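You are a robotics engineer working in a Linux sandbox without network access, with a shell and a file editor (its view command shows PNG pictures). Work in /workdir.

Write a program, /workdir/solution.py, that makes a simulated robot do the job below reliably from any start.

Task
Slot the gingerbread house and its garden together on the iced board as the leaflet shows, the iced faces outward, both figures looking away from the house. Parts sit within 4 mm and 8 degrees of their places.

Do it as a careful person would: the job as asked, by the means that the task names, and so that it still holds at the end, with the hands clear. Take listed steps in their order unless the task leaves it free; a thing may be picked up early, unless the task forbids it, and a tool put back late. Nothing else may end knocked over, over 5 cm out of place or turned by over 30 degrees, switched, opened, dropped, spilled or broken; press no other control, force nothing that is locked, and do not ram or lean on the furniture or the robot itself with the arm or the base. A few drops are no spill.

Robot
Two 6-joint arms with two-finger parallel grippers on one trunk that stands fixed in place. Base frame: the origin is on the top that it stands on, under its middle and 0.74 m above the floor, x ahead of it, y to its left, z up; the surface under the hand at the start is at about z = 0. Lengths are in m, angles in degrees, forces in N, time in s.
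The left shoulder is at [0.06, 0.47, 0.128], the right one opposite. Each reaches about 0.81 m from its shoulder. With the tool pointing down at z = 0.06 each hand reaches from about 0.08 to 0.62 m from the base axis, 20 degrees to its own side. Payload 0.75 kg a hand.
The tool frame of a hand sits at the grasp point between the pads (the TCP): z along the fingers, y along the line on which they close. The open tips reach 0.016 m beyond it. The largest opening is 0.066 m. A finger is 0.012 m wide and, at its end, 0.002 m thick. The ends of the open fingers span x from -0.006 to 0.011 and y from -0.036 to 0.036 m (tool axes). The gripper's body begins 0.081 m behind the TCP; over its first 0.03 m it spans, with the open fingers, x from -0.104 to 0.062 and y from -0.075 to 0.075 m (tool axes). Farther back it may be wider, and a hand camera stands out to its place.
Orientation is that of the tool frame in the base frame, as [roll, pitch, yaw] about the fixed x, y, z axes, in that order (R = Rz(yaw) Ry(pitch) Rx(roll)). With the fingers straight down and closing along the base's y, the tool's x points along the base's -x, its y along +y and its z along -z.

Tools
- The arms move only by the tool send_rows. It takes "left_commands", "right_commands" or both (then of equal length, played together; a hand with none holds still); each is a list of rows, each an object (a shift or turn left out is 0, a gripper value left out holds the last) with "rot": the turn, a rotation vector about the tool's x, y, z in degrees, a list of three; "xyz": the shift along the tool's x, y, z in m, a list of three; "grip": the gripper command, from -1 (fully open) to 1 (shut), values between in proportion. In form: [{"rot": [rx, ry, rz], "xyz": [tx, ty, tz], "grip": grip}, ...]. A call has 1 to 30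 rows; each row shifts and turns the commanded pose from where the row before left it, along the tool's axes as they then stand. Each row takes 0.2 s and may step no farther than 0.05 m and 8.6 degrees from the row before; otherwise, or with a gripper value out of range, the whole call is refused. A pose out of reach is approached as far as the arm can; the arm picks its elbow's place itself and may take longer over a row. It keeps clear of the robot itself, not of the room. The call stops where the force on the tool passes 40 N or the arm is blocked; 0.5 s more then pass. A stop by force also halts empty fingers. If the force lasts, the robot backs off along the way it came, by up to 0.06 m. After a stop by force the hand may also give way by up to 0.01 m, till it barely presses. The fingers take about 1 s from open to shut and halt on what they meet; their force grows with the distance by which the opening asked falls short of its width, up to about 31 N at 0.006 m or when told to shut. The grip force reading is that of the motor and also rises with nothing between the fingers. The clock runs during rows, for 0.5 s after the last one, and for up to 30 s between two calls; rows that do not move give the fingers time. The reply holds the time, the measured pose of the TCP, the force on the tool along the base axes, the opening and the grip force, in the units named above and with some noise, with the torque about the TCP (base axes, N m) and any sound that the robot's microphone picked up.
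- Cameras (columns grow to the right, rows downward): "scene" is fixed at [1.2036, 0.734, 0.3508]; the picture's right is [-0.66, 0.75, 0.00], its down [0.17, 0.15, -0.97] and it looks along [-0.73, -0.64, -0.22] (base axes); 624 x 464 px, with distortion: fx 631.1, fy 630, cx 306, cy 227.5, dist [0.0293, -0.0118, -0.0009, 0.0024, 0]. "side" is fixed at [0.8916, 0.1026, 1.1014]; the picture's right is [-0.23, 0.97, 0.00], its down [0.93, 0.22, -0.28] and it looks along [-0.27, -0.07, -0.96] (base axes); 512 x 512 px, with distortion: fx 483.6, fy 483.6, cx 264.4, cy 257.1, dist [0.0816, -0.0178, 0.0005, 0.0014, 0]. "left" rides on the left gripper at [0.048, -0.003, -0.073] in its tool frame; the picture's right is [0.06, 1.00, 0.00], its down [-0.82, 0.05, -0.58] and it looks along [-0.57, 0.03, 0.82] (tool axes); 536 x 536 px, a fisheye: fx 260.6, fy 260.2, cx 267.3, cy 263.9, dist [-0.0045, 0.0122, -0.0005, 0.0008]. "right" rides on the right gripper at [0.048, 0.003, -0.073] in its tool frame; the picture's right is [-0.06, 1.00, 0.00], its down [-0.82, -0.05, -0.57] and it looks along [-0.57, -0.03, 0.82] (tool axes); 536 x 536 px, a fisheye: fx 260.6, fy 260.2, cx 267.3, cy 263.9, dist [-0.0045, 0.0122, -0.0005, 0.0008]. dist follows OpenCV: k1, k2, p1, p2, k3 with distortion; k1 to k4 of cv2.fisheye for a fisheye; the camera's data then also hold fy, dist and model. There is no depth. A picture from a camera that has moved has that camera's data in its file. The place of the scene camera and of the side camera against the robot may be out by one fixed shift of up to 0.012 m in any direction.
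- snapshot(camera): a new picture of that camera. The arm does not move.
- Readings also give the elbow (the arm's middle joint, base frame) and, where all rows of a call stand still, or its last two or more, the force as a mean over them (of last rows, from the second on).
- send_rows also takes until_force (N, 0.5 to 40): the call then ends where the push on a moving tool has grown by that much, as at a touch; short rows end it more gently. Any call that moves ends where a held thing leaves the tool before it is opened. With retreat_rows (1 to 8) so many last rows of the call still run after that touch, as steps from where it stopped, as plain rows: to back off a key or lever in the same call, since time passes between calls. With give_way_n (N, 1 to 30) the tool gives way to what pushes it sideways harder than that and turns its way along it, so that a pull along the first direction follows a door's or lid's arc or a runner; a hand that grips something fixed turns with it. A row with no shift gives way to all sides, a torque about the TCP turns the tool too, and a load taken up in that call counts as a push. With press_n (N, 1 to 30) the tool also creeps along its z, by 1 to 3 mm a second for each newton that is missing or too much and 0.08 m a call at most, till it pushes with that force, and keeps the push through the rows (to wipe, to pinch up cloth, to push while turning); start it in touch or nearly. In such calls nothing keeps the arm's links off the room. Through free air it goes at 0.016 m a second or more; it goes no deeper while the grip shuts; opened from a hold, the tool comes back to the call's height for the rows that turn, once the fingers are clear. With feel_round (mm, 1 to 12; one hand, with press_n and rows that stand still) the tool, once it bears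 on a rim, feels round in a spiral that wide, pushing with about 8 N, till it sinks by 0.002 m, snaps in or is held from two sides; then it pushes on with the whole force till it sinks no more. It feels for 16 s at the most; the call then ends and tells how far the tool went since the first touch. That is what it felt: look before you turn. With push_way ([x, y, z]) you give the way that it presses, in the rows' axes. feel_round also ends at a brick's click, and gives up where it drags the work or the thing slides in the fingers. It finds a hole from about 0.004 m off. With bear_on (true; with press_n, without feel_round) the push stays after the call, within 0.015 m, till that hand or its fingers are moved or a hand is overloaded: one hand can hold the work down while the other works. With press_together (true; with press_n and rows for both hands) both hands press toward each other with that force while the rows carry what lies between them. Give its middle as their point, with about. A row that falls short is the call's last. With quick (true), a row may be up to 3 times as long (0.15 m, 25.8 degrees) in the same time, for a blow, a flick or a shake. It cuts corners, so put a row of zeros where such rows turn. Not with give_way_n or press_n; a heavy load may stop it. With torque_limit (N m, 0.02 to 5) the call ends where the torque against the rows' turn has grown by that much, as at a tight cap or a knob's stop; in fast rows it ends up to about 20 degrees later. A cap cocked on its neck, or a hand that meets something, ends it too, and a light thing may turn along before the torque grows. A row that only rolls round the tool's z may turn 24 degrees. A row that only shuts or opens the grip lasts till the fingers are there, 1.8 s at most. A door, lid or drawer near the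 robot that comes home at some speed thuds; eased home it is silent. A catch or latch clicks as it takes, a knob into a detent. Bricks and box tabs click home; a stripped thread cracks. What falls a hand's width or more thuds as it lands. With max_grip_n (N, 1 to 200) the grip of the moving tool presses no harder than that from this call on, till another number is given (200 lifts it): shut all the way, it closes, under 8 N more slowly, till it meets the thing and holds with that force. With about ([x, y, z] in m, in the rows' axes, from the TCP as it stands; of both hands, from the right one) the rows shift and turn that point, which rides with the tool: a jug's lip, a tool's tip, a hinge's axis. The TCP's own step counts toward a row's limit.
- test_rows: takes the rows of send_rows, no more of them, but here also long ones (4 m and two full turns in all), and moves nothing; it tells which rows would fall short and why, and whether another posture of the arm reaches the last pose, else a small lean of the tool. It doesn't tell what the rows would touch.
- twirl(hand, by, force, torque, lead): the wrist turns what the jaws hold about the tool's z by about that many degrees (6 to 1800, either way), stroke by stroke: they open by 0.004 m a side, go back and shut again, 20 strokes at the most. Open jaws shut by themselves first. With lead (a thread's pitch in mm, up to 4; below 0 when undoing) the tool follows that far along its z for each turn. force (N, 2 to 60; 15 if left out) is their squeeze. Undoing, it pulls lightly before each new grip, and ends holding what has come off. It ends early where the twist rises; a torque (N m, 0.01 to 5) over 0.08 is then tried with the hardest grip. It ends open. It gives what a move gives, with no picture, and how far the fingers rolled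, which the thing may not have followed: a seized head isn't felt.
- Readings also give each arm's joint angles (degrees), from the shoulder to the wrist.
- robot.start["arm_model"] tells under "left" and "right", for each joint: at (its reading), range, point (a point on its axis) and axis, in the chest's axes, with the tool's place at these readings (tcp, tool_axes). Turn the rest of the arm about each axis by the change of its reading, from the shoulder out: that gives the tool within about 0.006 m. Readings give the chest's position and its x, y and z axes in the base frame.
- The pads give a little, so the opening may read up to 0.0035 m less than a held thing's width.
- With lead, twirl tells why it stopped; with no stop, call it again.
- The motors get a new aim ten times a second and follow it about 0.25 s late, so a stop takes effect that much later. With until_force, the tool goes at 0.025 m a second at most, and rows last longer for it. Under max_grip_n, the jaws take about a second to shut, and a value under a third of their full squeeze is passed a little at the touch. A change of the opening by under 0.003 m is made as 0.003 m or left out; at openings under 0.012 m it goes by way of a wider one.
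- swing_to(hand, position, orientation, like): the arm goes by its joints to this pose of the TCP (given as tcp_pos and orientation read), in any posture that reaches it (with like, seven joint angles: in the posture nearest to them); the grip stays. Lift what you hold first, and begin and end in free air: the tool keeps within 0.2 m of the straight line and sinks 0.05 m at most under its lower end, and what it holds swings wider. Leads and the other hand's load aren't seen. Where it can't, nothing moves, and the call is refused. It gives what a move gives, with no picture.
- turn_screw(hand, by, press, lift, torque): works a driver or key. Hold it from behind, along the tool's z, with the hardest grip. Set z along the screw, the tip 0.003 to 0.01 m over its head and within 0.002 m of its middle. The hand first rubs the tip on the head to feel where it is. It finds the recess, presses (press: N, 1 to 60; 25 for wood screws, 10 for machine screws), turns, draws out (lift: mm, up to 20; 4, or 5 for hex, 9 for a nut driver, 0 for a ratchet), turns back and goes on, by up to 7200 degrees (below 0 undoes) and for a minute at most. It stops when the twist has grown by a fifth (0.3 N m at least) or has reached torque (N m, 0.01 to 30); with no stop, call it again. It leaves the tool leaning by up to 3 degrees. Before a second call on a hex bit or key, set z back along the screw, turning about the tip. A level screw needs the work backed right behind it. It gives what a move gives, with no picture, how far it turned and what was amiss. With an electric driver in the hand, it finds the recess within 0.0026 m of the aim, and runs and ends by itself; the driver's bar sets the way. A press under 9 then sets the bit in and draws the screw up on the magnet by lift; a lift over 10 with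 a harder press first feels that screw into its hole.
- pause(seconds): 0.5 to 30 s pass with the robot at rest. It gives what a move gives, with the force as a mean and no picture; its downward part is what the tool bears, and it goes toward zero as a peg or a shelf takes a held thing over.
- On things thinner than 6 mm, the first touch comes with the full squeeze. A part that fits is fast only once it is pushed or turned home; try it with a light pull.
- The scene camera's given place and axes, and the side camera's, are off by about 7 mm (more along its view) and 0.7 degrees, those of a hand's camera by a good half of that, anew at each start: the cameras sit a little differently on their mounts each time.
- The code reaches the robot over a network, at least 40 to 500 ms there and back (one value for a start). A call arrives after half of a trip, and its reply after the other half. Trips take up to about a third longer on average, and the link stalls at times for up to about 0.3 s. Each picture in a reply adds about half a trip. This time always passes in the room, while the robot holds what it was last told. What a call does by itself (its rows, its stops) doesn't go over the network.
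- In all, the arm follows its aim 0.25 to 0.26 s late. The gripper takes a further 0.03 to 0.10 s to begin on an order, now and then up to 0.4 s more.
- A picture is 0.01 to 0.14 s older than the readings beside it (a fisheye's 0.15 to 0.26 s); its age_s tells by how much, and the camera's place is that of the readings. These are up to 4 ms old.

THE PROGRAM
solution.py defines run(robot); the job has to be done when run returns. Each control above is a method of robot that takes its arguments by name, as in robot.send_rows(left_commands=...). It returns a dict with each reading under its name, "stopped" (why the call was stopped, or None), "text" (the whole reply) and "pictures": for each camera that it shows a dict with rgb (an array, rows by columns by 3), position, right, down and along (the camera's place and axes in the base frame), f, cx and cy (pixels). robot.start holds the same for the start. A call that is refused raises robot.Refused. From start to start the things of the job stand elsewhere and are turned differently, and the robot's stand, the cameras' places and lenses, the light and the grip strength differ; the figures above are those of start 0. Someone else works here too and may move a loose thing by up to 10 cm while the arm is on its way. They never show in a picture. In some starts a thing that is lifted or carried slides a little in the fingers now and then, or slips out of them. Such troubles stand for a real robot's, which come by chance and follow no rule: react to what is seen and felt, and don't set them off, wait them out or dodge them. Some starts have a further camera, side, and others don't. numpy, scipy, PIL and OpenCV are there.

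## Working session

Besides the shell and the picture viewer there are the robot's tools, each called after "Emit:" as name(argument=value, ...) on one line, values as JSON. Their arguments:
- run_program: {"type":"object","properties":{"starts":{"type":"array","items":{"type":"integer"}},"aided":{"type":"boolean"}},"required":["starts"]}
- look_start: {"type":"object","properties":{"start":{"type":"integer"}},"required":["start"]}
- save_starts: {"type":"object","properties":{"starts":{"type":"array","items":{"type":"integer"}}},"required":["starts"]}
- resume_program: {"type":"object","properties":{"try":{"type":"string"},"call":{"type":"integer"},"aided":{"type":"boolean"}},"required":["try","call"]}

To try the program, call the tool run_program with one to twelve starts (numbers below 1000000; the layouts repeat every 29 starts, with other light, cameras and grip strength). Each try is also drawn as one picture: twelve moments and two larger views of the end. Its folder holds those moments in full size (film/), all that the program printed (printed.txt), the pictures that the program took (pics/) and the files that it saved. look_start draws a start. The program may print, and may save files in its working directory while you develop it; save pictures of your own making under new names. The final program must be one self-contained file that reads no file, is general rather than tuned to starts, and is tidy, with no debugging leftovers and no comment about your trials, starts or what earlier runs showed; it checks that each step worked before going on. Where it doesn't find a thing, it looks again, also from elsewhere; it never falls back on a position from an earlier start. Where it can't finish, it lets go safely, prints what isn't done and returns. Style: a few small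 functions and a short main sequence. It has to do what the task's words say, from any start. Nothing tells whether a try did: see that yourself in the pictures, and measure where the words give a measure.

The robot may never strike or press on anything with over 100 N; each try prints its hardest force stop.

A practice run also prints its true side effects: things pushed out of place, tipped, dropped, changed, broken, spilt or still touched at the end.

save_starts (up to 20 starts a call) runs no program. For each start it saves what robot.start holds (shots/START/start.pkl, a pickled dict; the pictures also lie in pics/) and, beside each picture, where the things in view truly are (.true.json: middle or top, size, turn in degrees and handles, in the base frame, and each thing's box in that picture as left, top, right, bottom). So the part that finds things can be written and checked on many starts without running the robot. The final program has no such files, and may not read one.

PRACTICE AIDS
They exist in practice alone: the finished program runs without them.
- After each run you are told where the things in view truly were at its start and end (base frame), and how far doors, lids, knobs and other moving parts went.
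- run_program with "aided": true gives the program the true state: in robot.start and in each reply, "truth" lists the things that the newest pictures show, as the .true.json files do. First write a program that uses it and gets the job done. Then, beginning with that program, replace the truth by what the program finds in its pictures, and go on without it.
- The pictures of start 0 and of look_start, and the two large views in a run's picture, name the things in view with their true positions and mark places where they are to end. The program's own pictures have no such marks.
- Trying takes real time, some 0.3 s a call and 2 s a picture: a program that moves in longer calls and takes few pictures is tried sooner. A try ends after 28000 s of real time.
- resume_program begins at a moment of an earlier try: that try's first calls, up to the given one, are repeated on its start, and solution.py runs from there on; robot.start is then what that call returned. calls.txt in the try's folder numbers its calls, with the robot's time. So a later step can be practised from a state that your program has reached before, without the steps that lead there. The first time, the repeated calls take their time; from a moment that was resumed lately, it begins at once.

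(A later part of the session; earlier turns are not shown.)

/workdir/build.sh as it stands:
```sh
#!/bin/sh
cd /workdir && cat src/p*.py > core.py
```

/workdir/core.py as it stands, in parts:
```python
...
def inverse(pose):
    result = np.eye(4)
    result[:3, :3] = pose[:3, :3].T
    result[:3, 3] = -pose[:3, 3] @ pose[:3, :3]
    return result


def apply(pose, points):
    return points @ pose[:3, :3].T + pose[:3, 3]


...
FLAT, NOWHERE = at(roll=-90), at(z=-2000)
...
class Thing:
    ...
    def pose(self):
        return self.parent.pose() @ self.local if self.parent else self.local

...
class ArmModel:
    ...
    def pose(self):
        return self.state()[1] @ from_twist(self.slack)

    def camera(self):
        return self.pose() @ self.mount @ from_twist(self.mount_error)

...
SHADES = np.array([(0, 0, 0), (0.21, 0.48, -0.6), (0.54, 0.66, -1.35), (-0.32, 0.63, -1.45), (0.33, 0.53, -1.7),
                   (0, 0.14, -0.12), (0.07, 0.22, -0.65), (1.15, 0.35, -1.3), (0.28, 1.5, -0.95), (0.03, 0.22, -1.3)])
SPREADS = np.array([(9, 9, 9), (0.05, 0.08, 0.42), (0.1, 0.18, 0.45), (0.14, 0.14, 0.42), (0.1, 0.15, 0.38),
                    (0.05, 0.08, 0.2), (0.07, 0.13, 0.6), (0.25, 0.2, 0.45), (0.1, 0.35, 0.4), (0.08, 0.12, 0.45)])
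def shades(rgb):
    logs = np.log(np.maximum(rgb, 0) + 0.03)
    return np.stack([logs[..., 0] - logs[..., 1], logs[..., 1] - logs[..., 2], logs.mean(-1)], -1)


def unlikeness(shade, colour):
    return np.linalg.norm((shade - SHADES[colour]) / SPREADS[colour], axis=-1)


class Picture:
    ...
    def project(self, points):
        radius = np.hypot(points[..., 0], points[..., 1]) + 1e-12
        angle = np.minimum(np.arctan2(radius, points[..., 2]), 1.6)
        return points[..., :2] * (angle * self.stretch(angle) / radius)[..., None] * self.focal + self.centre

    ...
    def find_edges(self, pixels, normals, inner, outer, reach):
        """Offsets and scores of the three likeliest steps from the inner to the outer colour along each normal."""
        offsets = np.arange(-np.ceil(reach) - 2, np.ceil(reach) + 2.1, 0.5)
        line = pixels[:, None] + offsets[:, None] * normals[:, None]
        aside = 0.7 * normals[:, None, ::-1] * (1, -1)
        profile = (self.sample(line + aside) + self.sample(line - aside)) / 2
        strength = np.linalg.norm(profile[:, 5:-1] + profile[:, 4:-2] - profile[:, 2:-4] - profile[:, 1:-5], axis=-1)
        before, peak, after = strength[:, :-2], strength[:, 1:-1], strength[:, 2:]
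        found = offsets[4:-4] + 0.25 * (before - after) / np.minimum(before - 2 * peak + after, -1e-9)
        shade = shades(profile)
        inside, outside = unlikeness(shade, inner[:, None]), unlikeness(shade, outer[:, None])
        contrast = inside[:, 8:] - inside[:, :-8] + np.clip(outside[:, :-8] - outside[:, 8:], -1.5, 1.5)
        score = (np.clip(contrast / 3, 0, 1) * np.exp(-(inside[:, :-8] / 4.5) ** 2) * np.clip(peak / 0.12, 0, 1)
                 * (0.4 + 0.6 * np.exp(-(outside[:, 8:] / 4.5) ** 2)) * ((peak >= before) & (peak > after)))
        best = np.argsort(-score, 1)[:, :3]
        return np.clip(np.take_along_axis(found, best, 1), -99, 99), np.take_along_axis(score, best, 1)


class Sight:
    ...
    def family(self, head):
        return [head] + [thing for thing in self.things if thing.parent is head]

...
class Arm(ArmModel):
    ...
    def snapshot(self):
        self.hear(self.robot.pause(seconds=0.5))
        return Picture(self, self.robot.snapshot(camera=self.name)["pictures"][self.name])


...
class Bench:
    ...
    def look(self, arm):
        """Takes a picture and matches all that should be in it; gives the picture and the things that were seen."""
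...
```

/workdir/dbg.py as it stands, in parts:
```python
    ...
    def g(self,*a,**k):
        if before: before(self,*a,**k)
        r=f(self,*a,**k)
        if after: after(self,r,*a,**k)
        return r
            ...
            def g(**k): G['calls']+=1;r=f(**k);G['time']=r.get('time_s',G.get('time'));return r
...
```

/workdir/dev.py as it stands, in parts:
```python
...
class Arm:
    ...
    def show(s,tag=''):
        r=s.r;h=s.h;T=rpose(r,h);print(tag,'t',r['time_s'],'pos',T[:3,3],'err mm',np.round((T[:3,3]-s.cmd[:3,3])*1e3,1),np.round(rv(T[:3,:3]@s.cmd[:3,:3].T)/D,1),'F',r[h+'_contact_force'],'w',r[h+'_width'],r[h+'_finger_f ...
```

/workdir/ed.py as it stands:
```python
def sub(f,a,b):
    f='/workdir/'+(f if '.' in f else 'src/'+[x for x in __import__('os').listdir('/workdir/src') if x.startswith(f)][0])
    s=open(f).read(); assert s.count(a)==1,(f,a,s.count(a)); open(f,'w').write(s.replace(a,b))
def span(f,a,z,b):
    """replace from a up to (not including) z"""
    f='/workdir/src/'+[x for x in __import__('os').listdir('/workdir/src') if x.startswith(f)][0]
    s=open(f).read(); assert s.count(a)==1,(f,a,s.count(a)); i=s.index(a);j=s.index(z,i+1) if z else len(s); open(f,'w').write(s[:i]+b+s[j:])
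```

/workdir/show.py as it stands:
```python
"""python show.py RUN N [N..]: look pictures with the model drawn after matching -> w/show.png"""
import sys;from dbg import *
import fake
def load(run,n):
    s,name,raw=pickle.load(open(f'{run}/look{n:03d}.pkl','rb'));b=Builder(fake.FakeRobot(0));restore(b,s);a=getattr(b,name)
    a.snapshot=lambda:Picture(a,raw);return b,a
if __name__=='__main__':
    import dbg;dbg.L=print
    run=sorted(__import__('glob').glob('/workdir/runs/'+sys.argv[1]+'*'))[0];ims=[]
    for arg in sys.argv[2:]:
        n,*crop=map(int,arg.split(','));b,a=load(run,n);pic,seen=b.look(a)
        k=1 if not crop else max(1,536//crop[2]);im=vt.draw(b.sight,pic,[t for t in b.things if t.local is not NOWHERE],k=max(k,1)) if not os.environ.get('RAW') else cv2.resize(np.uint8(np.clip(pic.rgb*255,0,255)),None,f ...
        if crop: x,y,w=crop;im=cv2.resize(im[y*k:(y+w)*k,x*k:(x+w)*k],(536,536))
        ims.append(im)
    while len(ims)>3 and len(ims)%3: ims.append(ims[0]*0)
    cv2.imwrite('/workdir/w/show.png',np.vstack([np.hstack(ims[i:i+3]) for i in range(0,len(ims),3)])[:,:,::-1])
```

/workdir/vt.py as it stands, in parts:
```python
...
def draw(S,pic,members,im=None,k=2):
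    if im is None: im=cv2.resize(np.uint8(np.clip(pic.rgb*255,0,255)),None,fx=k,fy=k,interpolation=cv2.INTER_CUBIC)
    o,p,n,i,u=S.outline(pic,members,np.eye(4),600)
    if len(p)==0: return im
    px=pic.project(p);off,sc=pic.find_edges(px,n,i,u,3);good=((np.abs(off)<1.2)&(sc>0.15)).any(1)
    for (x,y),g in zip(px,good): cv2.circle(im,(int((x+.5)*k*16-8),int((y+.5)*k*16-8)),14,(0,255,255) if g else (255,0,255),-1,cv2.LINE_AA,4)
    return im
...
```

Emit:
resume_program(try="027_start3", call=812)

```text
start 3: the program ran to its end; ended at 1416 s after 0 calls; force stops 0; side effects: house ground is still touched; picture: runs/028_start3/film.png
truly, at the start (base frame, m): iced house board middle [0.473, 0.002, 0.009], turned 165.0 degrees; chocolate door middle [0.546, -0.223, 0.035], turned 90.0 degrees; door gable middle [0.38, -0.333, 0.058], turned 90.0 degrees; window gable middle [0.325, -0.333, 0.058], turned 90.0 degrees; gingerbread man middle [0.559, 0.274, 0.04], turned 82.0 degrees; sugar snowman middle [0.568, 0.343, 0.038], turned 82.0 degrees; gingerbread wall middle [0.435, -0.333, 0.043], turned 90.0 degrees; lower tree half middle [0.436, -0.218, 0.042], turned 90.0 degrees; upper tree half middle [0.381, -0.218, 0.047], turned 90.0 degrees; gingerbread fence middle [0.492, 0.303, 0.031], turned 82.0 degrees; gingerbread wall middle [0.49, -0.333, 0.043], turned 90.0 degrees; lower tree half middle [0.491, -0.218, 0.042], turned 90.0 degrees; upper tree half middle [0.326, -0.218, 0.047], turned 90.0 degrees; gingerbread fence middle [0.505, 0.402, 0.031], turned 82.0 degrees; gingerbread roof middle [0.42, 0.328, 0.05], turned 82.0 degrees; red lollipop middle [0.301, 0.259, 0.007], turned -173.0 degrees
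truly, at the end (base frame, m): iced house board middle [0.458, 0.012, 0.009], turned -173.0 degrees; door gable middle [0.455, 0.029, 0.067], turned -173.0 degrees; window gable middle [0.464, -0.054, 0.068], turned 6.0 degrees; gingerbread man middle [0.559, 0.274, 0.04], turned 82.0 degrees; sugar snowman middle [0.568, 0.343, 0.038], turned 82.0 degrees; gingerbread wall middle [0.502, -0.007, 0.041], turned 97.0 degrees; lower tree half middle [0.571, -0.029, 0.04], turned -173.0 degrees; upper tree half middle [0.57, -0.029, 0.057], turned 96.0 degrees; gingerbread fence middle [0.492, 0.303, 0.031], turned 82.0 degrees; gingerbread wall middle [0.418, -0.017, 0.041], turned -83.0 degrees; lower tree half middle [0.356, -0.053, 0.04], turned -173.0 degrees; upper tree half middle [0.355, -0.053, 0.057], turned 95.0 degrees; gingerbread fence middle [0.505, 0.402, 0.031], turned 82.0 degrees; gingerbread roof middle [0.424, -0.017, 0.091], turned -84.0 degrees; red lollipop middle [0.301, 0.259, 0.007], turned -173.0 degrees; gingerbread roof middle [0.495, -0.009, 0.091], turned 96.0 degrees
None
time_s: 1416.4
left_tcp_pos: [0.3545, 0.0958, 0.0267]
left_orientation: [-179.4, 4.0, -164.6]
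left_contact_force: [-7.0, 11.7, 2.7]
left_torque: [-0.65, -0.19, -1.02]
left_width: 0.0181
left_finger_force: 32.6
left_joint angles: [53.2, 29.7, 0.0, 86.8, -3.9, 61.6, 70.4]
left_elbow: [0.18, 0.31, 0.3591]
left hand out of reach, approached as far as the arm can: row 13 (row 13: the arm would meet the other arm; short by 0.003 m and 1.0 degrees)
right_tcp_pos: [0.3284, 0.0559, 0.1443]
right_orientation: [-169.5, 36.2, -140.7]
right_contact_force: [0.4, 0.9, 0.1]
right_torque: [0.04, 0.0, -0.01]
right_width: 0.0298
right_finger_force: 0.1
right_joint angles: [72.1, 32.0, 0.0, 67.3, -32.9, 59.3, 4
```

```bash
cd /workdir
cat > t23.py <<'E'
"""support statistics over logged looks"""
import sys,glob;from show import *
import dbg;dbg.L=lambda *a:None
S={};low=[]
fs=[f for r in ('025_start3','025_start7','025_start13') for f in sorted(glob.glob(f'runs/{r}/look*.pkl'))[14:110:5] if not('13/' in f and int(f[-7:-4])>65)]+[f'runs/027_start3/look{n:03d}.pkl' for n in (17,18,19,20,21,42,43,44,50,51)]
for f in fs:
    core.RNG=np.random.default_rng(0);b,a=load(os.path.dirname(f),int(f[-7:-4]));pic,seen=b.look(a)
    for t in b.things:
        if t.edges_seen>20: S.setdefault(t.kind,[]).append(t.support)
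    if '027' in f: low.append('%d%s'%(100*b.board.support,'' if b.board in seen else '!'))
print({k:(round(100*np.mean(v)),round(100*np.percentile(v,10))) for k,v in S.items()},low)
E
python t23.py; python - <<'E'
import sys;sys.path.insert(0,'/workdir')
from show import *
b,a=load('/workdir/runs/027_start3',19);p=a.snapshot();s=shades(p.rgb)
for x,y in ((250,120),(285,130),(200,110),(100,110),(265,200),(250,330),(330,150),(200,85),(228,200)): print((x,y),np.round(s[y-1:y+2,x-1:x+2].mean((0,1)),2).tolist())
E
```

```text
{'wall': (93, 79), 'door': (87, 75), 'door gable': (88, 73), 'lower tree': (95, 88), 'board': (90, 73), 'leaflet': (76, 5), 'chimney': (90, 75), 'snowman': (50, 11), 'man': (91, 88), 'fence': (93, 86), 'lollipop': (80, 36), 'upper tree': (94, 87), 'window gable': (88, 77), 'roof': (89, 76)} ['92', '94', '58', '44', '43!', '94', '63!', '87', '90', '61!']
(250, 120) [0.07000000029802322, 0.23999999463558197, -1.0399999618530273]
(285, 130) [0.07000000029802322, 0.25999999046325684, -1.1799999475479126]
(200, 110) [0.05999999865889549, 0.23999999463558197, -0.8899999856948853]
(100, 110) [0.10000000149011612, 0.30000001192092896, -1.2999999523162842]
(265, 200) [0.03999999910593033, 0.2199999988079071, -0.9300000071525574]
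(250, 330) [0.029999999329447746, 0.20999999344348907, -0.4399999976158142]
(330, 150) [0.3100000023841858, 0.6399999856948853, -1.7799999713897705]
(200, 85) [0.25999999046325684, 0.5299999713897705, -1.7899999618530273]
(228, 200) [0.1899999976158142, 0.3799999952316284, -2.4200000762939453]
```

```bash
cd /workdir && python - <<'E'
from ed import *
sub('p4','''def unlikeness(shade, colour):
    return np.linalg.norm((shade - SHADES[colour]) / SPREADS[colour], axis=-1)
''','''def unlikeness(shade, colour, shadow=0.):
    """How far shades lie from a colour, whose brightness may vary more on the dark side where shadows fall."""
    excess = shade - SHADES[colour]
    return np.linalg.norm(excess / np.maximum(SPREADS[colour], (excess < 0) * (0, 0, shadow)), axis=-1)
''')
sub('p4',"unlikeness(shade, inner[:, None]), unlikeness(shade, outer[:, None])","unlikeness(shade, inner[:, None], 0.6), unlikeness(shade, outer[:, None], 0.6)")
E
./build.sh; python t23.py; grep -v '^      ' runs/025_start3/log.txt | grep -A3 'MOVE chimney' | cut -c1-100
```

```text
{'wall': (93, 80), 'door': (87, 75), 'door gable': (89, 73), 'lower tree': (96, 88), 'board': (93, 85), 'leaflet': (79, 10), 'chimney': (90, 75), 'snowman': (48, 10), 'man': (91, 89), 'fence': (93, 86), 'lollipop': (80, 29), 'upper tree': (94, 87), 'window gable': (89, 77), 'roof': (89, 77)} ['92', '100', '82', '83', '53', '94', '59', '92', '92', '96']
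MOVE chimney left cost 0.0 width 24 lean 15 tip 0 grasp at [ 3.  0. 30.] board (442,91,164) call 441
   look 76 l rack:87/314 lollip:100/78
   look 77 l rack:88/345 lollip:98/72
   grip chimney w 22.2 err [0.4 -0.0 1.9 | -0.2 0.2 0.1] q [-13.1  36.8  70.9  18.7  72.6 -98. ]
```

```bash
cd /workdir && cat > t24.py <<'E'
import sys,glob;from show import *
import dbg;dbg.L=lambda *a:None
ims=[]
for f in [f for r in ('025_start3','025_start7','025_start13') for f in sorted(glob.glob(f'runs/{r}/look*.pkl'))[0:14]]:
    b,a=load(os.path.dirname(f),int(f[-7:-4]));t=[t for t in b.things if t.kind=='snowman'][0]
    if t.parent.local is NOWHERE: continue
    pic,seen=b.look(a)
    if t.edges_seen>25:
        x,y=pic.project(apply(inverse(a.camera())@t.pose(),np.array([0,0,.02]))).astype(int);w=40
        if min(x,y)<w or max(x,y)>536-w: continue
        im=vt.draw(b.sight,pic,b.sight.family(t.parent),k=4);ims.append(im[(y-w)*4:(y+w)*4,(x-w)*4:(x+w)*4]);print(f[5:],round(t.support,2),np.round(shades(pic.rgb)[y-3,x],2).tolist())
while len(ims)%5: ims.append(ims[0]*0)
cv2.imwrite('w/show.png',np.vstack([np.hstack(ims[i:i+5]) for i in range(0,min(len(ims),10),5)])[:,:,::-1])
E
python t24.py
```

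```text
025_start3/look002.pkl 0.53 [0.20999999344348907, 0.4399999976158142, -1.0]
025_start3/look005.pkl 1.0 [0.14000000059604645, 0.25999999046325684, -0.7799999713897705]
025_start3/look006.pkl 0.47 [0.20999999344348907, 0.46000000834465027, -1.1200000047683716]
025_start3/look007.pkl 0.53 [0.20999999344348907, 0.4399999976158142, -1.1100000143051147]
025_start3/look009.pkl 0.84 [0.2199999988079071, 0.36000001430511475, -0.800000011920929]
025_start3/look010.pkl 0.82 [0.07000000029802322, 0.23000000417232513, -0.5299999713897705]
025_start7/look002.pkl 0.46 [0.2199999988079071, 0.4099999964237213, -0.9599999785423279]
025_start7/look005.pkl 0.81 [0.029999999329447746, 0.15000000596046448, -0.2199999988079071]
025_start7/look006.pkl 0.35 [0.23000000417232513, 0.4399999976158142, -1.100000023841858]
025_start7/look007.pkl 0.38 [0.23000000417232513, 0.4099999964237213, -1.0]
025_start7/look009.pkl 0.63 [0.15000000596046448, 0.3400000035762787, -0.8999999761581421]
025_start7/look010.pkl 0.64 [0.20000000298023224, 0.38999998569488525, -1.0099999904632568]
025_start13/look002.pkl 0.48 [0.20999999344348907, 0.4000000059604645, -0.9399999976158142]
025_start13/look005.pkl 0.81 [0.019999999552965164, 0.14000000059604645, -0.09000000357627869]
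025_start13/look006.pkl 0.26 [0.20000000298023224, 0.4300000071525574, -1.0]
025_start13/look007.pkl 0.53 [0.2199999988079071, 0.3700000047683716, -0.9200000166893005]
025_start13/look009.pkl 0.58 [0.12999999523162842, 0.33000001311302185, -0.6000000238418579]
025_start13/look010.pkl 0.54 [0.14000000059604645, 0.30000001192092896, -0.7300000190734863]
025_start13/look013.pkl 0.5 [0.1899999976158142, 0.44999998807907104, -0.9200000166893005]
```

View /workdir/w/show.png

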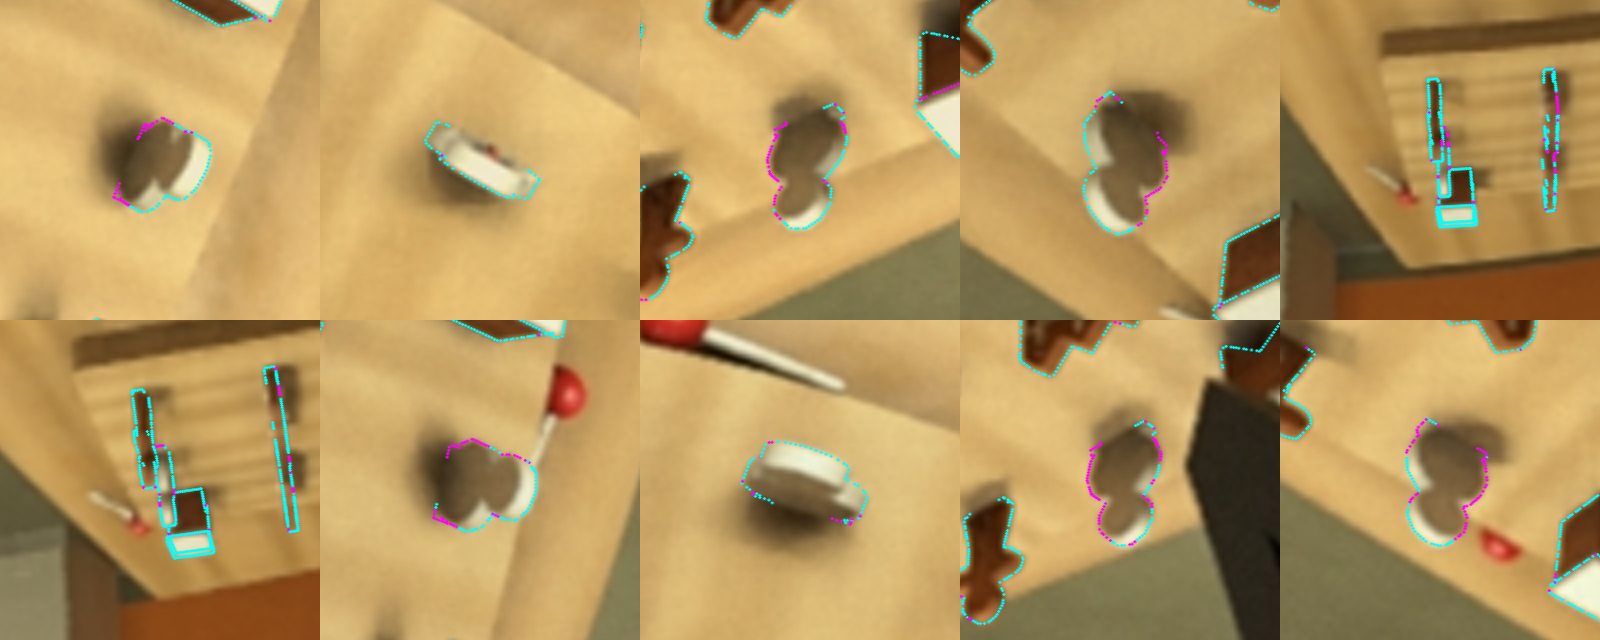

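```bash
cd /workdir && ls && wc -l src/*.py
```

```text
__pycache__
an10.py
an15.py
an15b.py
an16.py
an16b.py
an20.py
an8.py
build.sh
cal0.py
core.py
dbg.py
dev.py
ed.py
ef.py
fake.py
fk.sh
pics
plot.py
rs.py
runs
shots
show.py
sol_dev.py
sol_house.py
sol_tab.py
solution.py
src
st.py
start0
t1.py
t10.py
t11.py
t12.py
t13.py
t14.py
t15.py
t16.py
t17.py
t18.py
t19.py
t2.py
t20.py
t21.py
t22.py
t23.py
t24.py
t3.py
t4.py
t5.py
t6.py
t7.py
t8.py
t9.py
tr.py
vt.py
w
  184 src/p1_math.py
  189 src/p2_kit.py
  172 src/p3_belief.py
  292 src/p4_vision.py
  368 src/p5_plan.py
  128 src/p6_arm.py
  139 src/p7_job.py
  307 src/p8_work.py
   35 src/p9_main.py
 1814 total
```

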